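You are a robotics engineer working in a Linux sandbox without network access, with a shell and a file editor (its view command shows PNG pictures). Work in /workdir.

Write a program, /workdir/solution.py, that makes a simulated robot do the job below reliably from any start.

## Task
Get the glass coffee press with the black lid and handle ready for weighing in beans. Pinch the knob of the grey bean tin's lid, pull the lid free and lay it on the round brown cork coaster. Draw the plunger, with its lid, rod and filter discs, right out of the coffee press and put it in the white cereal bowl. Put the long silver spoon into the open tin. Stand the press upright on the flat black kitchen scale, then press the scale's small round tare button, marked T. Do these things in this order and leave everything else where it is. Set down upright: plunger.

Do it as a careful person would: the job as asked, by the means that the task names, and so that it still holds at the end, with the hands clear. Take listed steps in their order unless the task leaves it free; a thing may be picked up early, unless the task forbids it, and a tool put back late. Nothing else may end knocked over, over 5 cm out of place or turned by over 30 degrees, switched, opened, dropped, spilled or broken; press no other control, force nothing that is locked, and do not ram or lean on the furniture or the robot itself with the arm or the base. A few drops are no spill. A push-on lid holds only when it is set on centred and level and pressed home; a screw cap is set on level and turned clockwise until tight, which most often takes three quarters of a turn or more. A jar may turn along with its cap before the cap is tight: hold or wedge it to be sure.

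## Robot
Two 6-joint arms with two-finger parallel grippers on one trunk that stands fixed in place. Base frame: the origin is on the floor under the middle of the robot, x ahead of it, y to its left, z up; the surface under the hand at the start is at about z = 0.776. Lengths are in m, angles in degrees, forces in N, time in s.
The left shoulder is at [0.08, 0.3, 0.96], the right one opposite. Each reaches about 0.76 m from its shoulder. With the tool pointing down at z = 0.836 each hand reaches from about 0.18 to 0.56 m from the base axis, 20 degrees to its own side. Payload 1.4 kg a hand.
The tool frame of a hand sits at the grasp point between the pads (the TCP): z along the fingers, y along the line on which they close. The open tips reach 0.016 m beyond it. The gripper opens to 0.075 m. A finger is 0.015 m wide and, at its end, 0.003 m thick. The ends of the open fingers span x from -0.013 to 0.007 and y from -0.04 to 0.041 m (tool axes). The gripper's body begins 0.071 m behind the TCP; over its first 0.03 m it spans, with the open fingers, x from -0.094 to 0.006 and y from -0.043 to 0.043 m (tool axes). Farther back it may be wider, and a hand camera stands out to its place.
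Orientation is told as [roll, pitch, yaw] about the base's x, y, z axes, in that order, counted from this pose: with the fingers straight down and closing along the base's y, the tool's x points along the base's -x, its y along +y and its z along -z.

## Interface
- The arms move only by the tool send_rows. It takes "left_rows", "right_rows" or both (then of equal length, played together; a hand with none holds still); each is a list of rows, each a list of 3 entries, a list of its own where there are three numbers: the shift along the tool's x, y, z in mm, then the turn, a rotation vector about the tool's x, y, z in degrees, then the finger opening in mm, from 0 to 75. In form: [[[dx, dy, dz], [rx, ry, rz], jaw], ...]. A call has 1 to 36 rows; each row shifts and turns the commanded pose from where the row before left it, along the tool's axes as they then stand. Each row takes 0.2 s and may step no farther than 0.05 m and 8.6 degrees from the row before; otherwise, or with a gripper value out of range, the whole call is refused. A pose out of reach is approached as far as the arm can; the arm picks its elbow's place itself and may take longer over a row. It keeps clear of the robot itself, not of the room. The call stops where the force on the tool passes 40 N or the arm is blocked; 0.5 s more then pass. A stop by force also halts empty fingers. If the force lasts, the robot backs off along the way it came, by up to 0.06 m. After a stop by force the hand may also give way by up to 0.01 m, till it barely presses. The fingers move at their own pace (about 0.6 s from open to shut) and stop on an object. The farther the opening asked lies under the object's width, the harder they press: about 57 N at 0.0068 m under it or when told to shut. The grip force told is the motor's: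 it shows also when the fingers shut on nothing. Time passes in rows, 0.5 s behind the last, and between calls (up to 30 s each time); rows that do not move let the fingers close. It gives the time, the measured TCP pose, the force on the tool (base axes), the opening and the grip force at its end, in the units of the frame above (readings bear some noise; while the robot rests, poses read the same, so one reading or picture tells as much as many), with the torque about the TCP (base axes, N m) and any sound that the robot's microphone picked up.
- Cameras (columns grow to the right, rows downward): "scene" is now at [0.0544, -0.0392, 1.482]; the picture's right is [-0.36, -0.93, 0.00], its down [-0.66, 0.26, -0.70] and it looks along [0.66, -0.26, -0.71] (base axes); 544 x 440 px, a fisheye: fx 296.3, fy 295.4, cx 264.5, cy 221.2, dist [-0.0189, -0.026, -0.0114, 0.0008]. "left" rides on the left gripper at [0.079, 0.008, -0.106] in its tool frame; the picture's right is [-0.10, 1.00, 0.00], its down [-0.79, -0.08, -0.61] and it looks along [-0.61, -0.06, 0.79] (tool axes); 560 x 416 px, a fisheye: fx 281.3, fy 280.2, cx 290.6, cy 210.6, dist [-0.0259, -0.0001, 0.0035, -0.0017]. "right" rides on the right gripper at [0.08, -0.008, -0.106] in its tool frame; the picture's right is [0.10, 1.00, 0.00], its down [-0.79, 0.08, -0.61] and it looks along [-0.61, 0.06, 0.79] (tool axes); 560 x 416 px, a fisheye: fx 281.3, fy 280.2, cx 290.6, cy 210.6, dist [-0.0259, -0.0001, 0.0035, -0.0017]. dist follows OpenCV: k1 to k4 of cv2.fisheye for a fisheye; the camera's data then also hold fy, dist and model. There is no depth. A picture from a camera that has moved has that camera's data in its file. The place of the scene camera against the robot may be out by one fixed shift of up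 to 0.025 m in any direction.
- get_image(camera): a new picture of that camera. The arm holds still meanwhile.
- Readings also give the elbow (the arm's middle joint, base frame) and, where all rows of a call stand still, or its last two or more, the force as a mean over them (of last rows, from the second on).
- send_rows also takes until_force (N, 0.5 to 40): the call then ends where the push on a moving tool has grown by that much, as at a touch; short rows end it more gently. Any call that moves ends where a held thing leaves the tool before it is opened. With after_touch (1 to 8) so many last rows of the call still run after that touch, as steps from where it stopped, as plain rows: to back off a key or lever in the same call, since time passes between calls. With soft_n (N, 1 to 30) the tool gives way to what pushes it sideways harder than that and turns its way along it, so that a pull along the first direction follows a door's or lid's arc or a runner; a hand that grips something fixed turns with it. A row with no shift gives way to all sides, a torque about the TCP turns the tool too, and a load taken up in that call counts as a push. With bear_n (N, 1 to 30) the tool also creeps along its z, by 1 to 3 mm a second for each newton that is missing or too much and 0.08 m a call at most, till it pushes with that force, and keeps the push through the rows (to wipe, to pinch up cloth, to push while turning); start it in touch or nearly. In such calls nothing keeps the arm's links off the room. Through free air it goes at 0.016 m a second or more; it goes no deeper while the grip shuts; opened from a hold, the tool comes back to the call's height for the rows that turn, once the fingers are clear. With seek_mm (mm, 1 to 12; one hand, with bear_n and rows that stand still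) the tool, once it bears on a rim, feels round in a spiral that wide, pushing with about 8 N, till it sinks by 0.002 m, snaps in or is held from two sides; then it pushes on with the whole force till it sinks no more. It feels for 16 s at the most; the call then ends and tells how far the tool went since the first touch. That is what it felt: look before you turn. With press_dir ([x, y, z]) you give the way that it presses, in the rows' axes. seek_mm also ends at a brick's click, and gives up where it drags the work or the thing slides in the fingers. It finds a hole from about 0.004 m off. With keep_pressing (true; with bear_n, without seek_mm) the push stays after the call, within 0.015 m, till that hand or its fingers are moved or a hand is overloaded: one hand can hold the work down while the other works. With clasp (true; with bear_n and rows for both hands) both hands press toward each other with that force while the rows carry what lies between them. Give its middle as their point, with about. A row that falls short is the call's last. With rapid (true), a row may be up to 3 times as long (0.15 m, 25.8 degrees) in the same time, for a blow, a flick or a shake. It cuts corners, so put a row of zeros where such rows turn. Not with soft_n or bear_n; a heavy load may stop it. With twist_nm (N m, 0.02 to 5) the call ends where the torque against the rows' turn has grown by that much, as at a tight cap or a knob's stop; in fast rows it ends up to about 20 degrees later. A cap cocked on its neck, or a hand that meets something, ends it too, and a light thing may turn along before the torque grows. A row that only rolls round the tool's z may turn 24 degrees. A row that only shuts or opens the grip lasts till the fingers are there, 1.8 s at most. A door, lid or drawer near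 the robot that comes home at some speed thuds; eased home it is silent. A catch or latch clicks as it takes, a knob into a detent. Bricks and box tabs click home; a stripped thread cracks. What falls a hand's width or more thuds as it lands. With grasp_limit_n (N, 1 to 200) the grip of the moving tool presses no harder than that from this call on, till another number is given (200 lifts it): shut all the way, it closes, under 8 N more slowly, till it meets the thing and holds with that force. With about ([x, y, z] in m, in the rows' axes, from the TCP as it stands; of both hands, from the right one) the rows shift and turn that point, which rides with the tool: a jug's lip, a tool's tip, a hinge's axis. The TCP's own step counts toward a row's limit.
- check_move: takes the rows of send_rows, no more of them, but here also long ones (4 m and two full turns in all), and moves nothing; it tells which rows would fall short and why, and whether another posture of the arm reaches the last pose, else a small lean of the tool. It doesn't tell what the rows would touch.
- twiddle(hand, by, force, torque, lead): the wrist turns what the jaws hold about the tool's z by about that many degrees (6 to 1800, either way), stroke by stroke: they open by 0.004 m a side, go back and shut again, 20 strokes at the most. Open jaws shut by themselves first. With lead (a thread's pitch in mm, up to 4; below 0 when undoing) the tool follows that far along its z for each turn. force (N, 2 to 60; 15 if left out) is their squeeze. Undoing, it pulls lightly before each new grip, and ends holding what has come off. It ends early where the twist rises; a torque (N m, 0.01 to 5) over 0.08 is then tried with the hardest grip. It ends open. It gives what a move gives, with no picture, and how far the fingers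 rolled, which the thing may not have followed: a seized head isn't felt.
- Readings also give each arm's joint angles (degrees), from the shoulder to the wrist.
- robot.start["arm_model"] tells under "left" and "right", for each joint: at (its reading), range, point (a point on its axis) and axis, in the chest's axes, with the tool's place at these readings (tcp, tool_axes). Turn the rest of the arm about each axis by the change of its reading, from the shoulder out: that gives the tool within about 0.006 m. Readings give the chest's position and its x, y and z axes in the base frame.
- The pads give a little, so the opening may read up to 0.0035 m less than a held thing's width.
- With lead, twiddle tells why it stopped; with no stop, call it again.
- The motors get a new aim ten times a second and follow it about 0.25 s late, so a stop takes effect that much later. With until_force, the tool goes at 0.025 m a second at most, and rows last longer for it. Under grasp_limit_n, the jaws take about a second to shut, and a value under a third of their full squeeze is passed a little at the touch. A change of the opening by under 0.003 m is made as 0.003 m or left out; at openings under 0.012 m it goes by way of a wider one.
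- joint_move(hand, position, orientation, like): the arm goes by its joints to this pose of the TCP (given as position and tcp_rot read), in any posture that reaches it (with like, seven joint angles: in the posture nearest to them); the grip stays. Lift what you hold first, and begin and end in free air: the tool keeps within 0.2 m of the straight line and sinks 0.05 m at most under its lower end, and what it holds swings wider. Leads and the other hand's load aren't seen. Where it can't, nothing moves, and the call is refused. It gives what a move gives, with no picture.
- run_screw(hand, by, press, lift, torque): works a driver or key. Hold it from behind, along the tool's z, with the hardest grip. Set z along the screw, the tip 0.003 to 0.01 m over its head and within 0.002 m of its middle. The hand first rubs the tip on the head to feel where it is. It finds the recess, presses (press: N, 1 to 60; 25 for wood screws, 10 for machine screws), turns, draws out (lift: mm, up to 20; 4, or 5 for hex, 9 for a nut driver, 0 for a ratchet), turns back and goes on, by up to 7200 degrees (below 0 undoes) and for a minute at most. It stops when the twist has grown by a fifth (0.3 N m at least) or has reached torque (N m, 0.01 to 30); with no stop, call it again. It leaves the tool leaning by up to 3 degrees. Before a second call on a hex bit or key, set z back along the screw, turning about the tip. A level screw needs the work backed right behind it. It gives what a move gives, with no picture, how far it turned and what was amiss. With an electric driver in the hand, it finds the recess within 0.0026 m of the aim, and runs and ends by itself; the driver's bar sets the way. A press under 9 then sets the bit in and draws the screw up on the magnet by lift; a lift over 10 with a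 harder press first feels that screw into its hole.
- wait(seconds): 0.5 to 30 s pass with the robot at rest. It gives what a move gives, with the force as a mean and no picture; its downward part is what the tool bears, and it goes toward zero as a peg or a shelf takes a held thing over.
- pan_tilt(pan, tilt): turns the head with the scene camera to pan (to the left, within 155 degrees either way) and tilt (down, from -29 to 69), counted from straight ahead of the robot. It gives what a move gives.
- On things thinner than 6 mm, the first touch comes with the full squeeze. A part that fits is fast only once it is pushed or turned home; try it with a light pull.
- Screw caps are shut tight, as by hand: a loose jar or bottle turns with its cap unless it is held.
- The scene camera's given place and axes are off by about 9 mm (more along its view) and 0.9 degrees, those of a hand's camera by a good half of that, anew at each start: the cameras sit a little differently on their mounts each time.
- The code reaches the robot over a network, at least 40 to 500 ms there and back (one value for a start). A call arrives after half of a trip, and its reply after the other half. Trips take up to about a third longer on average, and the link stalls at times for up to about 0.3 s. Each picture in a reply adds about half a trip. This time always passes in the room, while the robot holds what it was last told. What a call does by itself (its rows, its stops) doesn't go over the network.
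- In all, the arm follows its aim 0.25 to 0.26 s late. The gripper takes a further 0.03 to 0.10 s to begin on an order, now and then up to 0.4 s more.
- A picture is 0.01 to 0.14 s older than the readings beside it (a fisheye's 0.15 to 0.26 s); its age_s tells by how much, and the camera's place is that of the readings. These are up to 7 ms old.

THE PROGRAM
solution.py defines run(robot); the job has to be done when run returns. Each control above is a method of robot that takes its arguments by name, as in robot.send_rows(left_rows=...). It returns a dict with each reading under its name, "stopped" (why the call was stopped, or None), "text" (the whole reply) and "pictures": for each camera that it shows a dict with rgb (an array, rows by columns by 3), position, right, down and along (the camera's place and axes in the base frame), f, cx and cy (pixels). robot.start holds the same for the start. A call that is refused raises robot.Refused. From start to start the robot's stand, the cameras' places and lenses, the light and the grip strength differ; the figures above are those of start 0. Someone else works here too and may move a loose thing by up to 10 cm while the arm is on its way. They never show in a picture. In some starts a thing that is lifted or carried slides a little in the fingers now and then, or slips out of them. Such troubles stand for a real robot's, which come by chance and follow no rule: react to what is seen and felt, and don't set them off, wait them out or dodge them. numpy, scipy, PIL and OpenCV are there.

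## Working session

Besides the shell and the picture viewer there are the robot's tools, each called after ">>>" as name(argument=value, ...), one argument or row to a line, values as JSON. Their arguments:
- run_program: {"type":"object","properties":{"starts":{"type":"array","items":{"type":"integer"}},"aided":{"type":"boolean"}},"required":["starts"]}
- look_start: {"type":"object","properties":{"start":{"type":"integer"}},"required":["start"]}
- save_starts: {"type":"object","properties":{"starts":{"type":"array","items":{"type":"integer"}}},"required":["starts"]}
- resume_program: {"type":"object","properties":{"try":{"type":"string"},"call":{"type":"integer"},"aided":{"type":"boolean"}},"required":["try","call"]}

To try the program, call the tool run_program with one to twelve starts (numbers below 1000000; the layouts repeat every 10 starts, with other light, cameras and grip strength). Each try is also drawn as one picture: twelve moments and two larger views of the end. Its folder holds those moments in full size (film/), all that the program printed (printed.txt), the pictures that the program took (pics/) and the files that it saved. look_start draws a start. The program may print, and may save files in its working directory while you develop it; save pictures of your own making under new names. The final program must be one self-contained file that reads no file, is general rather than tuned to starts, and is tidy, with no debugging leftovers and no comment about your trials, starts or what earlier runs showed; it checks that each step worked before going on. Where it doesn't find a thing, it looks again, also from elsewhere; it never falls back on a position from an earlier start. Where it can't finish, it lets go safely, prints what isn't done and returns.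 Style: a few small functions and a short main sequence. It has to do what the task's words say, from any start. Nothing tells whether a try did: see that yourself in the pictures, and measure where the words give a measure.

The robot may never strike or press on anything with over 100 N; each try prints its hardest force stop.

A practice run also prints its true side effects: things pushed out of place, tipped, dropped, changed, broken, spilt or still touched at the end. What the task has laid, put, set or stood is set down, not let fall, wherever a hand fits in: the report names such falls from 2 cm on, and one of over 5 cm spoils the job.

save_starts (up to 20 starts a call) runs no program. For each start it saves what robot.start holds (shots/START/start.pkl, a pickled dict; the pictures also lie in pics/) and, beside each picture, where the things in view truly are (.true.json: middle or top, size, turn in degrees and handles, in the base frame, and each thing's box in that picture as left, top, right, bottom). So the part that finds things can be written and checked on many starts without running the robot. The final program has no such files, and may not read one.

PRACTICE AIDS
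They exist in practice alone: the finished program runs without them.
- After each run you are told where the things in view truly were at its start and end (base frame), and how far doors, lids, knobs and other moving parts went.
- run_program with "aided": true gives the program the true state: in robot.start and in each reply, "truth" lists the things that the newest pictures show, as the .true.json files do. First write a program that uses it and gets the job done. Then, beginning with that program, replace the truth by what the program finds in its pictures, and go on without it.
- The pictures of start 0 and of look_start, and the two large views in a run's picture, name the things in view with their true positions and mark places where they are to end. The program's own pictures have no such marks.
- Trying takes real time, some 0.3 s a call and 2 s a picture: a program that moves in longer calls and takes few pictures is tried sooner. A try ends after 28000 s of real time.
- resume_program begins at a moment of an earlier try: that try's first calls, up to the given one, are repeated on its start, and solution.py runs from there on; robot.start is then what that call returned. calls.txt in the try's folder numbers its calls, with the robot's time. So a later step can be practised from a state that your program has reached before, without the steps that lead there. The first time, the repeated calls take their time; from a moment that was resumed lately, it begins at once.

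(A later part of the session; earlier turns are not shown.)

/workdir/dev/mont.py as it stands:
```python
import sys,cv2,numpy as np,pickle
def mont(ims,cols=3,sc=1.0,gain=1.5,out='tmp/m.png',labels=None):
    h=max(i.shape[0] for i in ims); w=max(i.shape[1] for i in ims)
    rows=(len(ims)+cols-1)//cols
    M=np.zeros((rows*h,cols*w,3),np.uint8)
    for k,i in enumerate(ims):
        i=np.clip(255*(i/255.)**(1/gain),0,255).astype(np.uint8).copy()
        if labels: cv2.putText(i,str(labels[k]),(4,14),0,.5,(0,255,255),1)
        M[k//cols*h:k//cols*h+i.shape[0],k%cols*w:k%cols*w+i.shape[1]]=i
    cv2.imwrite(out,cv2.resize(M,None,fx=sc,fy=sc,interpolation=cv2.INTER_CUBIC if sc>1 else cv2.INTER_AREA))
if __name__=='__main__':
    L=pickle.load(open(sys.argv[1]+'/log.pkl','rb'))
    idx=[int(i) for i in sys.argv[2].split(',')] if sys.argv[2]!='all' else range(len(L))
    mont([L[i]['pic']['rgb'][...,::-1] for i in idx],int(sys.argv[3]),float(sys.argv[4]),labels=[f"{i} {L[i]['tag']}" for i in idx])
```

```bash
cd /workdir && cat src/p1_geometry.py src/p4_plan.py
```

```text
"""Gets a coffee press ready for weighing in beans.

Things are found by fitting their outlines to the pictures. The same fits calibrate the arms and the
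cameras, so all poses below are true poses (4 x 4, base frame, metres) unless called readings.
"""
import copy
import itertools
import operator
from contextlib import suppress
from dataclasses import dataclass, replace

import cv2
import numpy as np
from scipy.spatial.transform import Rotation

SIDE = {"left": 1, "right": -1}
UP = np.array([0.0, 0.0, 1.0])
first = operator.itemgetter(0)


class Trouble(Exception):
    """A step did not go as planned."""


# ---------------------------------------------------------------- poses and arm geometry

UPPER_ARM, FOREARM, WRIST, ELBOW_CRANK = 0.264, 0.2522, 0.074, np.radians(13.76)
HAND = np.array([0.044, 0.0, 0.1664])
JOINT_MIN = np.radians([-148, -88, 24, -88, 2, -118])
JOINT_MAX = np.radians([173, 118, 175, 88, 178, 118])


def shift(x=0.0, y=0.0, z=0.0):
    pose = np.eye(4)
    pose[:3, 3] = x, y, z
    return pose


def spin(axis, angle):
    """Turn about the x (0), y (1) or z (2) axis, in radians."""
    pose, i, j = np.eye(4), (axis + 1) % 3, (axis + 2) % 3
    pose[i, i] = pose[j, j] = np.cos(angle)
    pose[j, i] = np.sin(angle)
    pose[i, j] = -pose[j, i]
    return pose


def from_twist(twist):
    pose = shift(*twist[:3])
    pose[:3, :3] = cv2.Rodrigues(np.array(twist[3:], float))[0]
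    return pose


def to_twist(pose):
    return np.r_[pose[:3, 3], Rotation.from_matrix(pose[:3, :3]).as_rotvec()]


def inverse(pose):
    return np.linalg.inv(pose)


def apply(pose, points):
    return np.asarray(points) @ pose[:3, :3].T + pose[:3, 3]


def unit(vectors):
    return vectors / (np.linalg.norm(vectors, axis=-1, keepdims=True) + 1e-12)


def gap(a, b):
    """Distance (m) and angle (degrees) between two poses."""
    cosine = (np.sum(a[:3, :3] * b[:3, :3]) - 1) / 2
    return np.linalg.norm(a[:3, 3] - b[:3, 3]), np.degrees(np.arccos(np.clip(cosine, -1, 1)))


def tilt_of(pose):
    return np.degrees(np.arccos(np.clip(pose[2, 2], -1, 1)))


def pointing(heading, tilt, roll=0.0):
    """Tool orientation: fingers raised by tilt from straight down toward heading, then rolled (degrees)."""
    return spin(2, np.radians(heading)) @ spin(1, np.radians(180 - tilt)) @ spin(2, np.radians(roll))


def line(a, b, step=0.02, turn=6.0):
    """Poses along the straight way from a (left out) to b."""
    distance, angle = gap(a, b)
    count, twist = int(max(distance / step, angle / turn)) + 1, to_twist(inverse(a) @ b)
    return [a @ from_twist(twist * (i + 1) / count) for i in range(count)]


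def shoulder(hand):
    return np.array([0.06, 0.3 * SIDE[hand], 0.96])


def bearing(hand, point):
    x, y = point[:2] - shoulder(hand)[:2]
    return np.degrees(np.arctan2(y, x))


def links(hand, q):
    """Frames of the shoulder, the elbow, the two wrist joints and the tool."""
    side = SIDE[hand]
    upper = shift(*shoulder(hand)) @ spin(2, -side * q[0]) @ shift(0.02) @ spin(1, q[1])
    fore = upper @ shift(z=UPPER_ARM) @ spin(1, q[2] - ELBOW_CRANK)
    pitch = fore @ shift(z=FOREARM) @ spin(1, q[3] + ELBOW_CRANK)
    yaw = pitch @ shift(z=WRIST) @ spin(0, -side * (q[4] - np.pi / 2))
    return upper, fore, pitch, yaw, yaw @ spin(2, -side * q[5]) @ shift(*HAND)


def solve_joints(hand, pose):
    """Joint angles for a tool pose; the elbow comes out straight where it is out of reach."""
    side = SIDE[hand]
    wrist = apply(pose, -HAND) - shoulder(hand)
    heading = np.arctan2(wrist[1], wrist[0])
    axes = spin(2, -heading) @ pose
    yaw, pitch = np.arcsin(np.clip(axes[1, 2], -1, 1)), np.arctan2(axes[0, 2], axes[2, 2]) % (2 * np.pi)
    rest = spin(0, yaw) @ spin(1, -pitch) @ axes
    out, up = np.hypot(*wrist[:2]) - 0.02 - WRIST * np.sin(pitch), wrist[2] - WRIST * np.cos(pitch)
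    span = np.hypot(out, up)
    bend = np.arccos(np.clip((span ** 2 - UPPER_ARM ** 2 - FOREARM ** 2) / (2 * UPPER_ARM * FOREARM), -1, 1))
    lean = np.arctan2(out, up) - np.arctan2(FOREARM * np.sin(bend), UPPER_ARM + FOREARM * np.cos(bend))
    return np.array([-side * heading, lean, bend + ELBOW_CRANK, pitch - lean - bend - ELBOW_CRANK,
                     np.pi / 2 + side * yaw, -side * np.arctan2(rest[1, 0], rest[0, 0])])


# ---------------------------------------------------------------- shapes: lists of (convex points, tone)

DARK, LIGHT, BROWN, GREY, UNSEEN = range(5)


def lathe(profile, x=0.0, y=0.0, widen=1.0):
    """Points of a round solid from (radius, height) pairs, all given in mm."""
    angle = np.linspace(0, 2 * np.pi, 48, endpoint=False)
    rings = [np.c_[x + r * np.cos(angle), y + widen * r * np.sin(angle), np.full(48, z)] for r, z in profile]
    return np.vstack(rings) / 1000


def slab(width, depth, corner, heights, x=0.0, y=0.0):
    """Points of a box with rounded corners, given in mm."""
    ring = [(corner, z) for z in heights]
    return np.vstack([lathe(ring, x + i * (width / 2 - corner), y + j * (depth / 2 - corner))
                      for i in (-1, 1) for j in (-1, 1)])


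def tube(path, radius, width):
    """Convex pieces of an oval bar along a path of (x, z) pairs, given in mm."""
    angle = np.linspace(-1.4, 1.4, 7)
    balls = [lathe(zip(radius * np.cos(angle), z + radius * np.sin(angle)), x, 0, width / radius)[::3] for x, z in path]
    return [np.vstack(pair) for pair in zip(balls, balls[1:])]


def gripper(opening):
    """The fingers' tips and roots and the gripper's body, in the tool's frame."""
    tip = [(5.5, 0, 17.7), (5.5, 3.5, 17.7), (-10.3, 0, 10), (6, 0, -10.2), (6, 8.1, -10.2),
           (-48.7, 2.8, -30), (0, 0, -30)]
    root = [(6, 8.1, -10.2), (0, 0, -10.2), (6, 24, -48), (6, 24, -78), (6, 0, -78), (-48.7, 2.8, -30),
            (-94, 2.8, -52), (-94, 0, -78), (-94, 20, -78)]
    fingers = [(np.array(part) / 1000 + [0, opening / 2, 0]) * [1, side, 1] for side in (-1, 1) for part in (tip, root)]
    return [(part, DARK) for part in fingers + [slab(100, 96, 1, [-60, -150], x=-44)]]


# The lid and the plunger have their origin in the knob, all other things in the middle of their foot.
SHAPES = {
    "coaster": [(lathe([(50, 0), (50, 6)]), BROWN)],
    "tin": [(lathe([(45.5, 0), (45.5, 90)]), GREY)],
    "lid": [(lathe([(6, -5), (10.6, -2), (10.6, 2.6), (8, 4.5)]), BROWN), (lathe([(5, -13), (5, -5)]), BROWN),
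            (lathe([(48, -38.5), (48, -23.5), (42, -17.5), (5, -13)]), GREY)],
    "plunger": [(lathe([(5, -11), (14.3, -5.7), (15.3, 6), (10, 9.5)]), DARK),
                (lathe([(48.6, -42.3), (48.6, -31), (42, -27), (3, -25)]), DARK),
                (lathe([(43.5, -58), (43.5, -42)]), DARK),
                (lathe([(2, -180), (2, -120), (2, -58)]), UNSEEN), (lathe([(43, -193), (43, -180)]), UNSEEN)],
    "press": [(lathe([(46, 0), (49, 4), (49, 48.2)]), DARK), (lathe([(48.8, 127.2), (48.8, 148.7)]), DARK),
              *((part, DARK) for part in tube([(50, 141.4), (81, 141.4), (92, 136.4), (97, 125.4),
                                               (97, 58.7), (92, 47.7), (81, 42.7), (50, 42.7)], 6.8, 10.1)),
              (lathe([(47, 48), (47, 90), (47, 173)]), UNSEEN)],
    "bowl": [(lathe([(28.5, 0), (46.2, 12), (61.3, 28), (71.2, 48), (74.9, 66), (73.9, 68)]), LIGHT)],
    "scale": [(slab(62.6, 25.7, 0.1, [18], y=-85), LIGHT), (slab(170, 220, 20.5, [2.4, 18]), DARK)],
    "spoon": [(lathe([(12, 0), (30, 12)], x=64, widen=0.65), GREY), (slab(128, 12, 5, [0, 16], x=-30), GREY)],
}
FOOT = {"lid": 0.039, "plunger": 0.193}
BUTTON = np.array([0.055, -0.086, 0.020])
FINGERTIP = np.array([0.003, 0.0, 0.0165])


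def spoon_handle(along):
    """Points on the middle line of the spoon's handle, which rises toward the bowl."""
    return np.c_[along, 0 * along, np.interp(along, [-0.075, 0.018], [0.0015, 0.0165])]


# ---------------------------------------------------------------- planning

STANDOFF = 0.045
DETOURS = [(0, 0.045), (0.04, 0), (0.08, 0), (0.12, 0.02), (0.14, 0), (0.22, 0)]  # up and back
DECK = [[0.06, y, 0.1, 0, 0.88] for y in np.linspace(-0.33, 0.33, 13)]
ARM_BASES = [[*shoulder(hand)[:2], 0.065, 0, 1.0] for hand in SIDE]


def cylinder(points):
    """The upright cylinder (x, y, radius, bottom, top) around some points."""
    low, high = points.min(0), points.max(0)
    middle = (low + high)[:2] / 2
    return [*middle, np.linalg.norm(points[:, :2] - middle, axis=1).max(), low[2], high[2]]


class Space:
    """Where one arm can go with what it holds, past the robot, the counter and all things but the spared ones."""

    def __init__(self, world, hand, opening, spared=()):
        self.world, self.hand = world, hand
        self.offsets, self.drift = world.mean[world.slots[hand + " joints"]], world.drift(hand, world.mean)
        cylinders = [[0, 0, 9, 0, world.counter], *DECK, *ARM_BASES]
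        carried = [(a + b) / 2 for points, _ in gripper(opening / 1000)[:4]
                   for a, b in itertools.combinations_with_replacement(points, 2)]
        for name in set(world.things) - set(spared):
            if world.holder[name] == hand:
                carried += [apply(world.seat(name), points[::4]) for points, _ in SHAPES[name]]
            else:
                cylinders += [cylinder(apply(world.pose(name), points)) for points, _ in SHAPES[name]]
        self.cylinders, self.points = np.array(cylinders), np.vstack(carried)

    def clearances(self, q):
        """How far the arm and its load are from each obstacle."""
        points = np.pad(apply(links(self.hand, q + self.offsets)[-1], self.points), ((0, 0), (0, 1)))
        balls = np.vstack([arm_balls(self.hand, q + self.offsets)[3:] + [0, 0, 0, 0.006], points])
        centres = balls[:, None, :3] + self.drift
        beside = np.linalg.norm(centres[..., :2] - self.cylinders[:, :2], axis=2) - self.cylinders[:, 2]
        beyond = np.maximum(self.cylinders[:, 3] - centres[..., 2], centres[..., 2] - self.cylinders[:, 4])
        distances = np.where(np.minimum(beside, beyond) > 0, np.hypot(beside, beyond), np.maximum(beside, beyond))
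        return (distances - balls[:, 3:]).min(0)

    def cost(self, poses, give=0.0):
        """How awkward the worst of these tool poses is; infinite if one can't be taken, but for some give (m)."""
        worst = 0.0
        for pose in poses:
            q = solve_joints(self.hand, shift(*-self.drift) @ pose) - self.offsets
            room = np.minimum(q - JOINT_MIN, JOINT_MAX - q).min()
            if room < -8 * give or (clearance := self.clearances(q).min()) < -give:
                return np.inf
            twisted = 0.6 * np.cos(q[4]) ** 2 + 0.1 * q[5] ** 2
            worst = max(worst, 3 * np.exp(-room / 0.15) + np.exp(-clearance / 0.01) + twisted)
        return worst

    def route(self, start, goal):
        """A short joint path that gives all obstacles a wide berth, by way of raised postures if need be."""
        def detours(q):
            pose = links(self.hand, q)[-1]
            raised = [shift(z=up) @ backed(pose, back) for up, back in DETOURS]
            leaning = [q - np.radians([0, angle, 0, 0, 0, 0]) for angle in (8, 16, 30)]
            return [q, *np.clip([solve_joints(self.hand, pose) for pose in raised] + leaning, JOINT_MIN, JOINT_MAX)]

        at_ends, least, best = np.minimum(self.clearances(start), self.clearances(goal)), np.inf, None
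        berth = 0.01 if self.world.riders(self.hand) else 0.03  # a load is carried low
        paths = [[start, a, b, goal] for a in detours(start) for b in detours(goal)]
        for length, path in sorted(zip(np.linalg.norm(np.diff(paths, axis=1), axis=2).sum(1), paths), key=first):
            if length < least - 0.1:
                legs = [np.linspace(a, b, int(abs(b - a).max() / 0.05) + 2) for a, b in zip(path, path[1:])]
                room = np.min([self.clearances(q) for q in np.vstack(legs)], 0)
                tight = max(min(0.008, at_ends.min() - 0.002) - room.min(), 0)
                cost = length + 6 * (np.exp(-room / berth) - np.exp(-at_ends / berth)).max() + 1000 * tight
                if cost < least and tight < 0.008:
                    least, best = cost, path[1:]
        if best is None:
            raise Trouble(f"there is no free way for the {self.hand} arm")
        return best


@dataclass
class Chore:
    """Moving one thing to its place."""
    thing: str
    place: str
    grips: list      # (cost, the tool's pose on the thing)
    seats: list      # (cost, the thing's pose on its place)
    opening: int     # mm, before and after the grip
    widths: tuple    # least and most opening (m) of a good grip
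    rise: float      # lift that frees the thing
    hover: float     # height from which it is lowered
    weight: float    # N
    leeway: float    # how far from a seat it may end
    slant: float = 0.0  # how much it advances along its x as it is lowered

    def lifted(self, pose, height):
        """The thing's pose at some height on its way down to this one."""
        return shift(*-height * self.slant * pose[:2, 0], height) @ pose


def backed(pose, distance=STANDOFF):
    return pose @ shift(z=-distance)


def best_seat(space, chore, grip, give=0.0):
    """The easiest way to set the thing down with this grip: (cost, seat)."""
    place, options = space.world.pose(chore.place), []
    for cost, seat in chore.seats:
        tool, hovering = place @ seat @ grip, chore.lifted(place @ seat, chore.hover) @ grip
        options.append((cost + space.cost([tool, hovering, backed(tool)], give), seat))
    return min(options, key=first)


def best_grip(world, chore, missed):
    """The (cost, hand, grip) that suits both picking up and setting down, unlike the grips that have missed."""
    options, best, thing = [], (np.inf, None, None), world.pose(chore.thing)
    for hand in SIDE:
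        here = Space(world, hand, 1000 * chore.widths[0], [chore.thing, world.holder[chore.thing]])
        there = Space(world, hand, 1000 * chore.widths[0], [chore.thing])
        for cost, grip in chore.grips:
            cost += sum(0.5 for other, old in missed if other == hand and gap(old, grip)[1] < 15)
            cost += here.cost([thing @ grip, backed(thing @ grip), shift(z=chore.rise) @ thing @ grip])
            options.append((cost, there, grip))
    for cost, there, grip in sorted(options, key=first):
        if cost < best[0] - 0.3:
            best = min(best, (cost + best_seat(there, chore, grip)[0], there.hand, grip), key=first)
    return best


def best_stroke(world, name, strokes):
    """The easiest (cost, hand, stroke) for shut fingers; a stroke is a row of tool poses on a thing."""
    thing, spaces = world.pose(name), [Space(world, hand, 0, [name]) for hand in SIDE]
    return min(((cost + space.cost([*thing @ stroke, *backed(thing @ stroke)]), space.hand, stroke)
                for space in spaces for cost, stroke in strokes), key=first)


def plan(world, chore, missed):
    """A hand, a grip and the turn on the spot that the thing needs before it can go to its place."""
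    name, holder = chore.thing, world.holder[chore.thing]
    for turn in np.radians([0, 45, -45, 90, -90]):
        seat = world.seat(name) @ spin(2, turn)
        cost, hand, grip = best_grip(world.supposing(name, holder, seat, SEATED), chore, missed)
        if cost < np.inf and turn:
            cost, hand, grip = best_grip(world, replace(chore, place=holder, seats=[(0, seat)]), missed)
        if cost < np.inf:
            return hand, grip, turn
    raise Trouble(f"no arm reaches both the {name} and the {chore.place}")
```

```bash
cd /workdir && cat src/p2_vision.py; cat dev/debug.py
```

```text
# ---------------------------------------------------------------- pictures and outlines

def sample(image, pixels):
    return cv2.remap(image, pixels.astype(np.float32), None, cv2.INTER_LINEAR, borderMode=cv2.BORDER_REPLICATE)


def blur(image, width):
    return cv2.GaussianBlur(image, (0, 0), width)


def read_pose(readings, hand):
    pose = shift(*readings[hand + "_position"])
    pose[:3, :3] = Rotation.from_euler("xyz", readings[hand + "_tcp_rot"], degrees=True).as_matrix()
    return pose @ pointing(0, 0)


class View:
    """A fisheye picture with the readings that go with it."""

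    def __init__(self, camera, picture, readings):
        self.camera = camera
        self.focal, self.centre = np.array([picture["f"], picture["fy"]]), np.array([picture["cx"], picture["cy"]])
        self.bend = np.r_[np.array(picture["dist"])[::-1], 1.0]
        self.opening = {hand: readings[hand + "_width"] for hand in SIDE}
        self.mount = shift(*picture["position"])
        axes = np.c_[picture["right"], picture["down"], picture["along"]]
        self.mount[:3, :3] = Rotation.from_matrix(axes).as_matrix()
        if camera in SIDE:
            self.mount = inverse(read_pose(readings, camera)) @ self.mount
        rgb = np.asarray(picture["rgb"], np.float32)
        red, green, blue = np.moveaxis(np.log(blur(rgb, 0.7) + 25), 2, 0)
        self.maps = np.dstack([(red + green + blue) / 3, red - blue, (red + blue) / 2 - green])
        offset = (np.dstack(np.indices(red.shape)[::-1]) - self.centre) / self.focal
        self.lit = cv2.erode((np.linalg.norm(offset, axis=2) < 1.02).astype(np.float32), np.ones((5, 5)), borderValue=0)

    def project(self, points):
        """Pixels of points given in the camera's axes."""
        radius = np.hypot(points[..., 0], points[..., 1]) + 1e-12
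        angle = np.arctan2(radius, points[..., 2])
        bent = angle * np.polyval(self.bend, np.minimum(angle, 1.2) ** 2)
        return points[..., :2] * (bent / radius)[..., None] * self.focal + self.centre

    def paint(self, mask, points):
        """Clears the mask where a convex solid (camera's axes) covers the picture."""
        points = points[points[:, 2] > 0.005]
        if len(points) > 2:
            hull = points[cv2.convexHull((points[:, :2] / points[:, 2:]).astype(np.float32), returnPoints=False)[:, 0]]
            rim = np.linspace(hull, np.roll(hull, -1, 0), 6, endpoint=False, axis=1).reshape(-1, 3)
            cv2.fillPoly(mask, [np.round(self.project(rim)).astype(np.int32)], 0)


def outline(shape, eye, count):
    """Points on a shape's outline as seen from eye, with their outward directions and tones."""
    shape = [part for part in shape if part[1] != UNSEEN]
    ahead = unit(np.mean([points.mean(0) for points, _ in shape], 0) - eye)
    across = unit(np.cross(ahead, np.eye(3)[np.argmin(abs(ahead))]))
    axes = np.c_[across, np.cross(ahead, across)]

    def flat(points):
        return (points - eye) @ axes / np.maximum((points - eye) @ ahead, 1e-3)[:, None]

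    def outside(spots, hull):
        corners = flat(hull)
        sides, offsets = np.roll(corners, -1, 0) - corners, spots[:, None] - corners
        return (sides[:, 0] * offsets[..., 1] - sides[:, 1] * offsets[..., 0]).min(1) < 0

    hulls = [p[cv2.convexHull((flat(p) * 1000).astype(np.float32), returnPoints=False)[:, 0]] for p, _ in shape]
    marks = [np.r_[0, np.cumsum(np.linalg.norm(unit(np.roll(h, -1, 0) - eye) - unit(h - eye), axis=1))] for h in hulls]
    step, found = sum(mark[-1] for mark in marks) / count, []
    for i, (hull, mark) in enumerate(zip(hulls, marks)):
        along = np.arange(step / 2, mark[-1], step)
        k = np.searchsorted(mark, along) - 1
        side = (np.roll(hull, -1, 0) - hull)[k]
        points = hull[k] + side * ((along - mark[k]) / (mark[k + 1] - mark[k]))[:, None]
        outward = unit(np.cross(side, points - eye))
        keep, spots = np.ones(len(points), bool), flat(points + outward * 0.001)
        for j, other in enumerate(hulls):
            if j < i or (j > i and shape[j][1] == shape[i][1]):
                keep &= outside(spots, other)
        found.append((points[keep], outward[keep], np.full(keep.sum(), shape[i][1])))
    return [np.concatenate(column) for column in zip(*found)]


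def contrast(step, tone):
    """How clearly a step (inside less outside) looks like the edge of that tone; 1 is plain to see."""
    if tone == GREY:
        return np.hypot(step[..., 0] / 0.05, step[..., 2] / 0.02)
    return step[..., 1] / 0.06 if tone == BROWN else step[..., 0] / (0.06 if tone == LIGHT else -0.08)


def find_edges(view, clear, points, outward, tones, reach):
    """The likeliest edge within reach (px) across each outline point: pixel, normal, weight and whether in view."""
    pixels = view.project(points)
    normals = unit(view.project(points + outward * 1e-4) - pixels)
    offsets = np.arange(-reach - 1.5, reach + 1.6, 0.5)
    spots = pixels[:, None] + normals[:, None] * offsets[:, None]
    values, usable = sample(view.maps, spots), sample(clear, spots) > 0.99
    steps, strength = values[:, :-4] - values[:, 4:], np.zeros((len(points), len(offsets) - 4))
    for tone in set(tones):
        strength[tones == tone] = np.maximum(contrast(steps[tones == tone], tone), 0)
    before, here, after = strength[:, :-2], strength[:, 1:-1], strength[:, 2:]
    peaks = here * (here >= before) * (here > after) * usable[:, :-6] * usable[:, 6:]
    best = np.arange(len(points)), np.argmax(np.tanh(peaks / 1.5) * np.exp(-(offsets[3:-3] / reach) ** 2), 1)
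    nudge = (after[best] - before[best]) / np.maximum(2 * here[best] - before[best] - after[best], 1e-6)
    offset = offsets[3:-3][best[1]] + 0.25 * np.clip(nudge, -1, 1)
    seen = usable[:, len(offsets) // 2 - 3] & usable[:, len(offsets) // 2 + 3]
    return pixels + normals * offset[:, None], normals, np.tanh(peaks[best]) ** 2 * seen, seen


# ---------------------------------------------------------------- what is known of the robot and the counter

def spread(shifts, turns):
    """Standard deviations of a twist, from mm and degrees."""
    return np.r_[np.broadcast_to(shifts, 3) / 1000, np.radians(np.broadcast_to(turns, 3))]


def arm_balls(hand, q):
    """Balls (x, y, z, radius) that cover an arm with its camera, up to the fingers."""
    upper, fore, pitch, yaw, tool = links(hand, q)
    parts = [(upper, [(0, 0, z) for z in (0, 0.07, 0.14, 0.2, 0.264)], 0.052),
             (fore, [(-0.05, 0, 0.03), (-0.04, 0, 0.09), (-0.025, 0, 0.15), (-0.012, 0, 0.2)], 0.045),
             (pitch, [(0, 0, 0), (-0.065, 0, WRIST), (0, 0, WRIST)], 0.042), (yaw, [(0, 0, 0.04)], 0.036),
             (tool, [(-0.02, 0, -0.1), (-0.068, 0, -0.1)], 0.044),
             (tool, [(0.088, 0, -0.122), (0.05, 0, -0.125)], 0.02)]
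    return np.vstack([np.c_[apply(frame, points), np.full(len(points), radius)] for frame, points, radius in parts])


class World:
    """One Gaussian estimate of the counter's height, the robot's errors and the things' poses."""

    SLACK = spread(2.0, 0.4)

    def __init__(self, readings):
        self.slots, self.mean, self.cov = {}, np.zeros(0), np.zeros((0, 0))
        self.holder, self.base = {}, {}
        self.first = {hand: solve_joints(hand, read_pose(readings, hand)) for hand in SIDE}
        self.joints, self.last_seen = dict(self.first), dict(self.first)
        self.reset("counter", [0.012])
        self.mean[self.slots["counter"]] = 0.775
        self.reset("scene mount", spread([6, 6, 12], 0.7))
        self.reset("scene base", [0.01] * 3)
        for hand in SIDE:
            self.reset(hand + " mount", spread([2.5, 2.5, 6], 0.35))
            self.reset(hand + " base", [0.004] * 3)
            self.reset(hand + " joints", np.radians([0.5, 0.8, 1.5, 3, 2.5, 3.5]))
            self.reset(hand + " slack", self.SLACK)

    def reset(self, name, deviations):
        if name not in self.slots:
            self.slots[name] = np.arange(len(deviations)) + len(self.mean)
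            self.mean, self.cov = np.pad(self.mean, (0, len(deviations))), np.pad(self.cov, (0, len(deviations)))
        self.fade(name, 0.0, np.asarray(deviations))

    def fade(self, name, kept, deviations):
        slot = self.slots[name]
        self.mean[slot] *= kept
        self.cov[slot] *= kept
        self.cov[:, slot] *= kept
        self.loosen(name, deviations * np.sqrt(1 - kept ** 2))

    def loosen(self, name, deviations):
        self.cov[self.slots[name], self.slots[name]] += deviations ** 2

    def allow_slip(self, name):
        """Allows for a held thing having slid and swung between the pads."""
        seat, slot = self.seat(name), self.slots[name]
        self.loosen(name, spread(3.5, 3.5))
        for motion in (shift(x=0.01), spin(1, 0.2)):
            twist = to_twist(inverse(seat) @ motion @ seat)
            self.cov[np.ix_(slot, slot)] += np.outer(twist, twist)

    def put(self, name, holder, seat, deviations):
        """Notes a thing's pose on what carries it: a hand, another thing or the counter."""
        self.holder[name], self.base[name] = holder, seat
        self.reset(name, deviations)

    def supposing(self, *placement):
        trial = copy.deepcopy(self)
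        trial.put(*placement)
        return trial

    def forget(self, name):
        self.holder.pop(name, None)

    def known(self, name):
        return name in (*SIDE, "counter") or (name in self.holder and self.known(self.holder[name]))

    def riders(self, name):
        return [other for other, holder in self.holder.items() if holder == name]

    @property
    def things(self):
        return [name for name in self.holder if self.known(name)]

    @property
    def counter(self):
        return self.mean[self.slots["counter"][0]]

    def drift(self, hand, state):
        """Shift of the whole arm; the joints' errors leave the fingertips in place in the first posture."""
        q = self.first[hand]
        moved = links(hand, q + state[self.slots[hand + " joints"]])[-1] - links(hand, q)[-1]
        return state[self.slots[hand + " base"]] - moved[:3, 3]

    def seat(self, name, state=None):
        return self.base[name] @ from_twist((self.mean if state is None else state)[self.slots[name]])

    def pose(self, name, state=None):
        """Pose of the base, the counter, a hand's tool or a thing."""
        state = self.mean if state is None else state
        if name in SIDE:
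            tool = links(name, self.joints[name] + state[self.slots[name + " joints"]])[-1]
            return shift(*self.drift(name, state)) @ tool @ from_twist(state[self.slots[name + " slack"]])
        if name in SHAPES:
            return self.pose(self.holder[name], state) @ self.seat(name, state)
        return shift(z=state[self.slots[name][0]]) if name == "counter" else shift()

    def joints_for(self, hand, pose):
        """The joint readings at which the tool truly has this pose."""
        pose = shift(*-self.drift(hand, self.mean)) @ pose @ from_twist(-self.mean[self.slots[hand + " slack"]])
        return solve_joints(hand, pose) - self.mean[self.slots[hand + " joints"]]

    def in_camera(self, view, names, state):
        stand = self.pose(view.camera, state) if view.camera in SIDE else shift(*state[self.slots["scene base"]])
        camera = inverse(stand @ view.mount @ from_twist(state[self.slots[view.camera + " mount"]]))
        return [camera @ self.pose(name, state) for name in names]

    def clear_mask(self, view, name=None, spared=()):
        """Where neither the robot nor another thing hides this thing's outline (without one: the counter)."""
        mask = view.lit.copy()
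        if name in SIDE:
            return mask
        names = ["base", *SIDE, *self.things]
        poses = dict(zip(names, self.in_camera(view, names, self.mean)))
        ball = lathe([(700, -700), (1000, 0), (700, 700)])[::4]
        for hand in SIDE:
            for points, _ in gripper(view.opening[hand]):
                view.paint(mask, apply(poses[hand], points))
            if hand != view.camera:
                for *centre, radius in arm_balls(hand, self.joints[hand]):
                    view.paint(mask, apply(poses["base"], centre) + ball * radius)
        for other in set(self.things) - {name, *spared}:
            in_front = name in (None, self.holder[other]) or (
                other != self.holder[name] and np.linalg.norm(poses[other][:3, 3]) < np.linalg.norm(poses[name][:3, 3]))
            for points, tone in SHAPES[other]:
                if (in_front and tone != UNSEEN) or (tone == DARK and name in ("press", "plunger", "scale")):
                    view.paint(mask, apply(poses[other], points))
        return cv2.erode(mask, np.ones((5, 5)))

    def contour(self, view, name, pose):
        eye = inverse(pose)[:3, 3]
        if name not in SIDE:
            return outline(SHAPES[name], eye, 70 + 25 * len(SHAPES[name]))
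        points, outward, tones = outline(gripper(view.opening[name])[:4], eye, 300)
        near_tip = (points[:, 2] > -0.042) & (points[:, 0] > -0.048)
        return points[near_tip], outward[near_tip], tones[near_tip]

    def slopes(self, view, names):
        """How each thing's pose in the camera changes with the state."""
        slopes = np.zeros((len(names), 6, len(self.mean)))
        back = [inverse(pose) for pose in self.in_camera(view, names, self.mean)]
        owners = {view.camera, "counter", *names, *(self.holder.get(name) for name in names)}
        for i in np.concatenate([slot for name, slot in self.slots.items() if name.split()[0] in owners]):
            state = self.mean.copy()
            state[i] += 1e-5
            for k, pose in enumerate(self.in_camera(view, names, state)):
                slopes[k, :, i] = (pose @ back[k])[[0, 1, 2, 2, 0, 1], [3, 3, 3, 1, 2, 0]] / 1e-5
        return slopes

    def align(self, view, masks, slopes, state, reaches):
        """Pulls the outlines onto the edges. Gives the state, its covariance and for each thing
        its matched points, its points in view and the matched share of its weakest tone."""
        names = list(masks)
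        contours = [self.contour(view, name, pose) for name, pose in zip(names, self.in_camera(view, names, state))]
        for reach in reaches:
            info, pull, scores = np.zeros_like(self.cov), np.zeros(len(state)), {}
            for name, pose, (points, outward, tones) in zip(names, self.in_camera(view, names, state), contours):
                points, outward = apply(pose, points), outward @ pose[:3, :3].T
                edges, normals, weights, seen = find_edges(view, masks[name], points, outward, tones, reach)
                pixels = view.project(points[:, None] + 1e-5 * np.eye(4, 3))
                misses = ((pixels - edges[:, None]) * normals[:, None]).sum(2)
                miss, gradient = misses[:, 3], (misses[:, :3] - misses[:, 3:]) / 1e-5
                rows = np.c_[gradient, np.cross(points, gradient)] @ slopes[name]
                hits = weights * np.exp(-(miss / 1.5) ** 2)
                weakest = min((hits[tones == tone].sum() + 2) / (seen[tones == tone].sum() + 2) for tone in set(tones))
                scores[name] = hits.sum(), seen.sum(), weakest
                weights = weights / (1 + (miss / (0.6 * reach)) ** 2) ** 2 / (0.6 * reach) ** 2
                info += rows.T @ (rows * weights[:, None])
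                pull += rows.T @ (weights * (rows @ (state - self.mean) - miss))
            cov = np.linalg.solve(np.eye(len(state)) + self.cov @ info, self.cov)
            state = self.mean + cov @ pull
        return state, (cov + cov.T) / 2, scores

    def fit(self, view, names):
        """The best alignment of these things from several guesses, as many as the doubt about them calls for."""
        masks = {name: self.clear_mask(view, name) for name in names}
        slopes = dict(zip(names, self.slopes(view, names)))
        doubt = 0.0
        for name, pose in zip(names, self.in_camera(view, names, self.mean)):
            sway = slopes[name][:3] + np.cross(slopes[name][3:].T, pose[:3, 3]).T
            angle = np.sqrt(np.trace(sway @ self.cov @ sway.T)) / np.linalg.norm(pose[:3, 3])
            doubt = max(doubt, angle * view.focal[0])
        dice = np.random.default_rng(0)
        states = dice.multivariate_normal(self.mean, self.cov, int(min(doubt, 20)), check_valid="ignore")
        reaches = [reach for reach in (20, 14, 14, 10, 10, 7, 7, 5, 4, 3) if reach <= max(1.5 * doubt, 7)]
        results = [self.align(view, masks, slopes, state, reaches) for state in (self.mean, *states)]
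        firmness = np.linalg.pinv(self.cov, rcond=1e-12, hermitian=True)

        def merit(result):
            change = result[0] - self.mean
            return sum(score[0] for score in result[2].values()) - 0.5 * change @ firmness @ change

        return self.align(view, masks, slopes, max(results, key=merit)[0], (4, 3, 3))

    def observe(self, view, names):
        """Takes in those of the named things that match the picture, and tells which these are."""
        while names:
            state, cov, scores = self.fit(view, names)
            good = [name for name, (hits, seen, weakest) in scores.items()
                    if hits > max(12, 0.45 * seen) and weakest > 0.3]
            if good == names:
                self.mean, self.cov = state, cov
                break
            names = good
        return names

    def in_view(self, view):
        """Things of which enough of the outline should show in the picture."""
        names = [name for name in self.things if name != "spoon"]
        shown = []
        for name, pose in zip(names, self.in_camera(view, names, self.mean)):
            if pose[2, 3] > 0:
                pixels = view.project(apply(pose, self.contour(view, name, pose)[0]))
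                if sample(self.clear_mask(view, name), pixels[None]).mean() > 0.25:
                    shown.append(name)
        return shown

    def age(self, hand):
        """The arm's small errors change with its posture."""
        self.fade(hand + " slack", np.exp(-np.linalg.norm(self.joints[hand] - self.last_seen[hand]) - 0.03), self.SLACK)
        self.last_seen[hand] = self.joints[hand]

# ================= development layer (not part of the final program)
import sys, pickle, time, traceback
np.set_printoptions(suppress=True,linewidth=200)
_REPLAY=False; _LOG=[]; _TRUTH={}; _SC={}; _NP=[0]; _R=[None]
_TN=dict(tin='bean tin',coaster='coaster',bowl='cereal bowl',scale='kitchen scale',spoon='spoon',lid='lid',plunger='plunger',press='coffee press')
_TP=dict(tin=[0,0,.045],coaster=[0,0,.003],bowl=[0,0,.034],scale=[0,0,.009],spoon=[0,0,.008],lid=[0,0,-.017],plunger=[0,0,-.092],press=[.027,0,.0865])
def _err(w,n):
    t=_TRUTH.get(_TN[n])
    if not t or not w.known(n): return ''
    P=w.pose(n); e=np.round((apply(P,_TP[n])-t['centre'])*1000).astype(int)
    y=' y%d'%((np.degrees(np.arctan2(P[1,0],P[0,0]))-t['yaw']+180)%360-180) if n in TURNS else ''
    tl=' t%.0f/%d'%(tilt_of(P),t.get('tilt',0)) if tilt_of(P)>1.5 or t.get('tilt',0)>1 else ''
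    return '(%d,%d,%d%s%s)'%(*e,y,tl)
class _Spy:
    def __init__(s,robot):
        s.r=robot; s.Refused=robot.Refused; s.start=robot.start; s.note('start',{},s.start)
    def note(s,c,a,r):
        for x in r.get('truth') or []: _TRUTH[x['name']]=x
        _LOG.append((c,a,r,dict(_TRUTH)))
        if c=='get_image': _NP[0]+=1
        ex={k:v for k,v in r.items() if k=='heard' or 'reach' in k or (k=='stopped' and v)}
        if ex: print('    !!',len(_LOG)-1,ex)
    def __getattr__(s,c):
        def f(**a):
            r=getattr(s.r,c)(**a); s.note(c,a,r); return r
        return f
def _wrap(owner,name,after,before=None):
    old=owner[name] if isinstance(owner,dict) else getattr(owner,name)
    def f(*a,**k):
        if before: before(*a,**k)
        r=old(*a,**k); after(r,*a,**k); return r
    if isinstance(owner,dict): owner[name]=f
    else: setattr(owner,name,f)
def _fmt(w): return ' '.join(f'{k}:{a/max(b,1):.2f}/{b}'+(f'w{c:.2f}' if c<.45 else '')+(_err(w,k) if k in _TN else '') for k,(a,b,c) in _SC.items())
def _show(tag):
    def f(r,s,h,pose=None,*a,**k):
        w=s.world; R=s.readings; P=w.pose(h)
        e='err %s %.1f'%(np.round((P-pose)[:3,3]*1000).astype(int),gap(P,pose)[1]) if np.shape(pose)==(4,4) else pose
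        print('    .',tag,len(_LOG)-1,h[0],R['time_s'],e,'lag',np.round(np.degrees(w.joints[h]-s.aim[h]),1),'Fz',R[h+'_force'][2],'w',R[h+'_width'],'q',np.round(np.degrees(w.joints[h])).astype(int))
    return f
_wrap(World,'fit',lambda r,*a:_SC.update(r[2]))
_wrap(Rig,'look',lambda r,s,c,*a:print('  look',_NP[0]-1,c,_fmt(s.world),'MISSING' if False in r[1].values() else ''),lambda *a:_SC.clear())
for _n in ('move','settle','reach','bear','set_jaw'): _wrap(Rig,_n,_show(_n))
_wrap(Search,'everywhere',lambda r,s,*a:print('    search',[(round(float(x),2),np.round(p[:2,3],2).tolist()) for x,p in sorted(r,key=lambda x:-x[0])[:3]]))
_wrap(Search,'polish',lambda r,*a:_R.__setitem__(0,r))
_G=globals()
_wrap(_G,'locate',lambda r,w,v,n,*a:print('  locate',n,r,w.holder.get(n),_fmt(w),_err(w,n) if n=='spoon' else ''),lambda *a:_SC.clear())
_wrap(_G,'note_spoon',lambda r,w,s,p:print('  spoon',r,'%.2f'%s,_err(w,'spoon')))
_wrap(_G,"is_done",lambda r,w,v,c:print("DONE" if r else "  not yet",c.thing))
_wrap(_G,'plan',lambda r,w,c,f:print('GRIP',c.thing,r[0],'z',np.round(r[1][:3,2],2),'turn %.1f'%r[2],'cpu %.0f'%time.process_time()))
_wrap(_G,'let_go',lambda r,s,*a:print('  released',*[n+_err(s.world,n) for n in s.world.things]))
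_run=run
def run(robot):
    out=sys.stdout
    if not _REPLAY: sys.stdout=open('out.txt','w',buffering=1)
    try: _run(_Spy(robot))
    except Exception: print(traceback.format_exc())
    finally:
        print('END cpu %.0f'%time.process_time()); sys.stdout=out
        if not _REPLAY: pickle.dump(_LOG,open('log.pkl','wb'))
import copy
_WORLDS=[]
_wrap(Rig,'look',lambda r,s,c,*a:_LOG[-1][1].__setitem__('world',copy.deepcopy(s.world.__dict__)))
_wrap(_G,'bed_in',_show('bed_in'))

def _ti(s,*a): print('TROUBLE',*a); Exception.__init__(s,*a)
Trouble.__init__=_ti
_wrap(_G,'shows_zero',lambda r,*a:print('DONE tare' if r else 'TROUBLE not zero'))
def _route(r,s,a,b):
    path=[a,*r]; room=np.min([s.clearances(q) for x,y in zip(path,path[1:]) for q in np.linspace(x,y,12)],0); ends=np.minimum(s.clearances(a),s.clearances(b))
    k=np.argmax(np.exp(-room/.03)-np.exp(-ends/.03)); z=[links(s.hand,q)[-1][2,3] for q in path]
    if ends[k]-room[k]>.005 and room[k]<.07 or z[1]!=z[0] or z[2]!=z[3]: print('      route room %.0f/%.0f obst %d up %.2f %.2f cpu %.1f'%(room[k]*1000,ends[k]*1000,k,z[1]-z[0],z[2]-z[3],time.process_time()-_T0[0]))
_T0=[0]
_wrap(Space,'route',_route,lambda *a:_T0.__setitem__(0,time.process_time()))
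_wrap(Rig,'steer',lambda r,s,h,m:print('    . steer',np.round(m[:3,3]*1000),s.readings[h+'_position'],s.readings[h+'_force']))
_wrap(_G,'best_stroke',lambda r,w,n,s:print('  stroke',n,round(r[0],2),r[1],np.round(r[2][0][:3,2],2),np.round(apply(r[2][0],FINGERTIP),3)))
_wrap(_G,'best_grip',lambda r,w,c,m:print('  grip cost',c.thing,round(r[0],2),r[1]))
_wrap(_G,'draw_near',lambda r,*a:print('GRIP sweep swept') if r else 0)
```

```bash
cd /workdir && cat dev/tr.py; OMP_NUM_THREADS=1 python3 dev/tr.py runs/051_start1091 plunger "coffee press" 50 62; OMP_NUM_THREADS=1 python3 dev/tr.py runs/051_start306 plunger "coffee press" 50 62; sed -n 54,60p runs/051_start1091/calls.txt | cut -c1-400; grep -h "left the tool" runs/*/out.txt | wc -l; grep -l "left the tool" runs/*/out.txt; ls -d runs/*/ | wc -l
```

```text
from lib import *
L=pickle.load(open(sys.argv[1]+'/log.pkl','rb')); a,b=sys.argv[2:4]; old=None
for i in range(int(sys.argv[4]),int(sys.argv[5])+1):
    c,ar,r,T=L[i]; s='%s tilt %s yaw %s'%(np.round((np.array(T[a]['centre'])-T[b]['centre'])*1000),T[a].get('tilt'),T[a]['yaw'])
    if s!=old: print(i,c,list(r.get('pictures',{})),s)
    old=s
print(T[a])
50 send_rows [] [ 2. 27. 37.] tilt 0 yaw -95.0
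54 send_rows [] [  3.  27. 197.] tilt 0 yaw -95.0
57 send_rows [] [-147.  -66.   21.] tilt 153 yaw -129.0
58 send_rows [] [-868.  355. -789.] tilt 114 yaw -90.0
59 send_rows [] [-848.  357. -801.] tilt 100 yaw -94.0
{'name': 'plunger', 'centre': [-0.285, -0.08, 0.068], 'size': [0.098, 0.098, 0.202], 'yaw': -94.0, 'tilt': 100, 'foot_top_z': [-0.007, 0.143], 'handles': [[-0.376, -0.07, 0.052]]}
50 send_rows [] [ 0. 27. 37.] tilt 0 yaw -91.0
53 send_rows [] [ 1. 26. 37.] tilt 0 yaw -91.0
54 send_rows [] [ 1. 25. 37.] tilt 0 yaw -93.0
{'name': 'plunger', 'centre': [0.574, -0.387, 0.906], 'size': [0.098, 0.098, 0.202], 'yaw': -93.0, 'tilt': 0, 'foot_top_z': [0.804, 1.007], 'handles': [[0.574, -0.387, 0.998]]}
54 111.9 s send_rows
55 113.6 s send_rows
56 114.0 s get_image
57 117.9 s send_rows
58 119.7 s send_rows
59 121.1 s send_rows
60 123.0 s send_rows
34
runs/016_start4/out.txt
runs/018_start7/out.txt
runs/022_start19/out.txt
runs/026_start16/out.txt
runs/028_start205/out.txt
runs/028_start209/out.txt
runs/030_start215/out.txt
runs/030_start220/out.txt
runs/035_start225/out.txt
runs/037_start95/out.txt
runs/040_start230/out.txt
runs/041_start232/out.txt
runs/051_start1055/out.txt
runs/051_start1091/out.txt
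runs/051_start306/out.txt
162
```

```bash
cd /workdir && grep -n -A22 "DONE press" runs/051_start1055/out.txt | cut -c1-220; cat dev/pics.py
```

```text
209:DONE press
210-  look 47 scene lid:0.71/134(2,3,-2) plunger:0.81/101(1,-6,-3) press:0.91/139(3,-3,-1 y0) scale:0.65/88(5,-3,-2 y0) tin:0.56/81(2,-4,-2) bowl:0.85/77(0,-5,-2) 
211-  stroke scale 0.67 right [ 0.    0.77 -0.64] [ 0.055 -0.086  0.02 ]
212-    . reach 199 r 427.9 err [-1 -2  1] 0.1 lag [-0.  -0.7  0.5  0.7  0.1  0.3] Fz 0.4 w 0.0 q [-7 35 89  7 87 -4]
213-  look 48 right plunger:0.85/60(1,-6,-3) press:0.78/145(4,-6,-1 y0) scale:0.57/101(6,-5,-2 y0) tin:0.81/36(2,-4,-2) bowl:0.49/45(0,-5,-2) 
214-    . reach 201 r 430.5 err [0 1 2] 0.3 lag [-0.1 -0.9  0.7 -0.7 -0.2 -0. ] Fz 1.9 w 0.0 q [-6 54 68  9 88 -3]
215-  look 49 right press:0.80/81(3,-5,-1 y0) scale:0.65/101(6,-4,-2 y0) 
216-    . move 203 r 433.9 err [0 0 1] 0.3 lag [-0.1 -0.6  0.  -0.   0.3  0.2] Fz 0.7 w 0.0 q [-6 67 48 17 88 -3]
217-    . settle 203 r 433.9 err [0 0 1] 0.3 lag [-0.1 -0.6  0.  -0.   0.3  0.2] Fz 0.7 w 0.0 q [-6 67 48 17 88 -3]
218-    . move 204 r 435.8 err [ 3 -1  8] 0.9 lag [ 0.  -1.1 -0.7  0.3  0.3 -0.1] Fz 3.3 w 0.0 q [-6 68 49 14 88 -3]
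219-    !! 205 {'heard': 'click'}
220-    . bear 205 r 437.8 -7 lag [-0.  -3.9 -2.5 -6.4 -0.2 -0.1] Fz 8.2 w 0.0 q [-6 68 49 14 88 -3]
221-    . bear 206 r 439.9 0.0 lag [-0.  -0.7 -0.4 -1.4 -0.2 -0. ] Fz 0.7 w 0.0 q [-6 68 49 13 88 -3]
222-    . move 207 r 443.0 err [-1  1 -5] 0.5 lag [ 0.3  1.1 -0.5  0.6  0.5  0.6] Fz -0.3 w 0.0 q [-6 54 67  9 87 -3]
223-  look 50 right press:0.70/101(3,-6,-1 y0) scale:0.58/101(6,-5,-2 y0) 
224-TROUBLE not zero
225-  look 51 scene lid:0.72/134(2,3,-2) plunger:0.81/101(1,-6,-3) press:0.90/138(4,-4,-1 y0) scale:0.67/90(7,-4,-2 y0) tin:0.61/81(2,-4,-2) bowl:0.85/77(0,-5,-2) 
226-  stroke scale 0.7 right [ 0.    0.77 -0.64] [ 0.055 -0.086  0.02 ]
227-    . reach 215 r 457.7 err [ 2 -1  3] 0.5 lag [-0.3 -0.6  0.1  0.5  0.   0.1] Fz 0.5 w 0.0 q [-7 36 88  7 87 -4]
228-  look 52 right plunger:0.85/58(1,-6,-3) press:0.79/146(5,-5,-1 y0) scale:0.63/101(8,-5,-2 y0) tin:0.78/34(2,-4,-2) bowl:0.45/45(0,-5,-2) 
229-    . reach 217 r 460.3 err [-1  0  2] 0.2 lag [-0.2 -1.1  1.  -0.8 -0.2 -0.4] Fz 1.3 w 0.0 q [-6 55 67 10 88 -3]
230-  look 53 right press:0.81/81(4,-5,0 y1) scale:0.65/100(7,-4,-2 y0) 
231-    . move 219 r 463.6 err [-1 -1  1] 0.2 lag [-0.2 -1.1  1.4 -1.1 -0.2 -0.4] Fz 1.6 w 0.0 q [-6 67 48 17 88 -3]
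import sys,pickle
sys.path.insert(0,'/workdir/dev')
from mont import mont
L=[(a['camera'],r) for c,a,r,t in pickle.load(open(sys.argv[1]+'/log.pkl','rb')) if c=='get_image']
idx=[int(i) for i in sys.argv[2].split(',')] if sys.argv[2]!='all' else range(len(L))
mont([L[i][1]['pictures'][L[i][0]]['rgb'][...,::-1] for i in idx],int(sys.argv[3]),float(sys.argv[4]),labels=[f"{i} {L[i][0]}" for i in idx])
```

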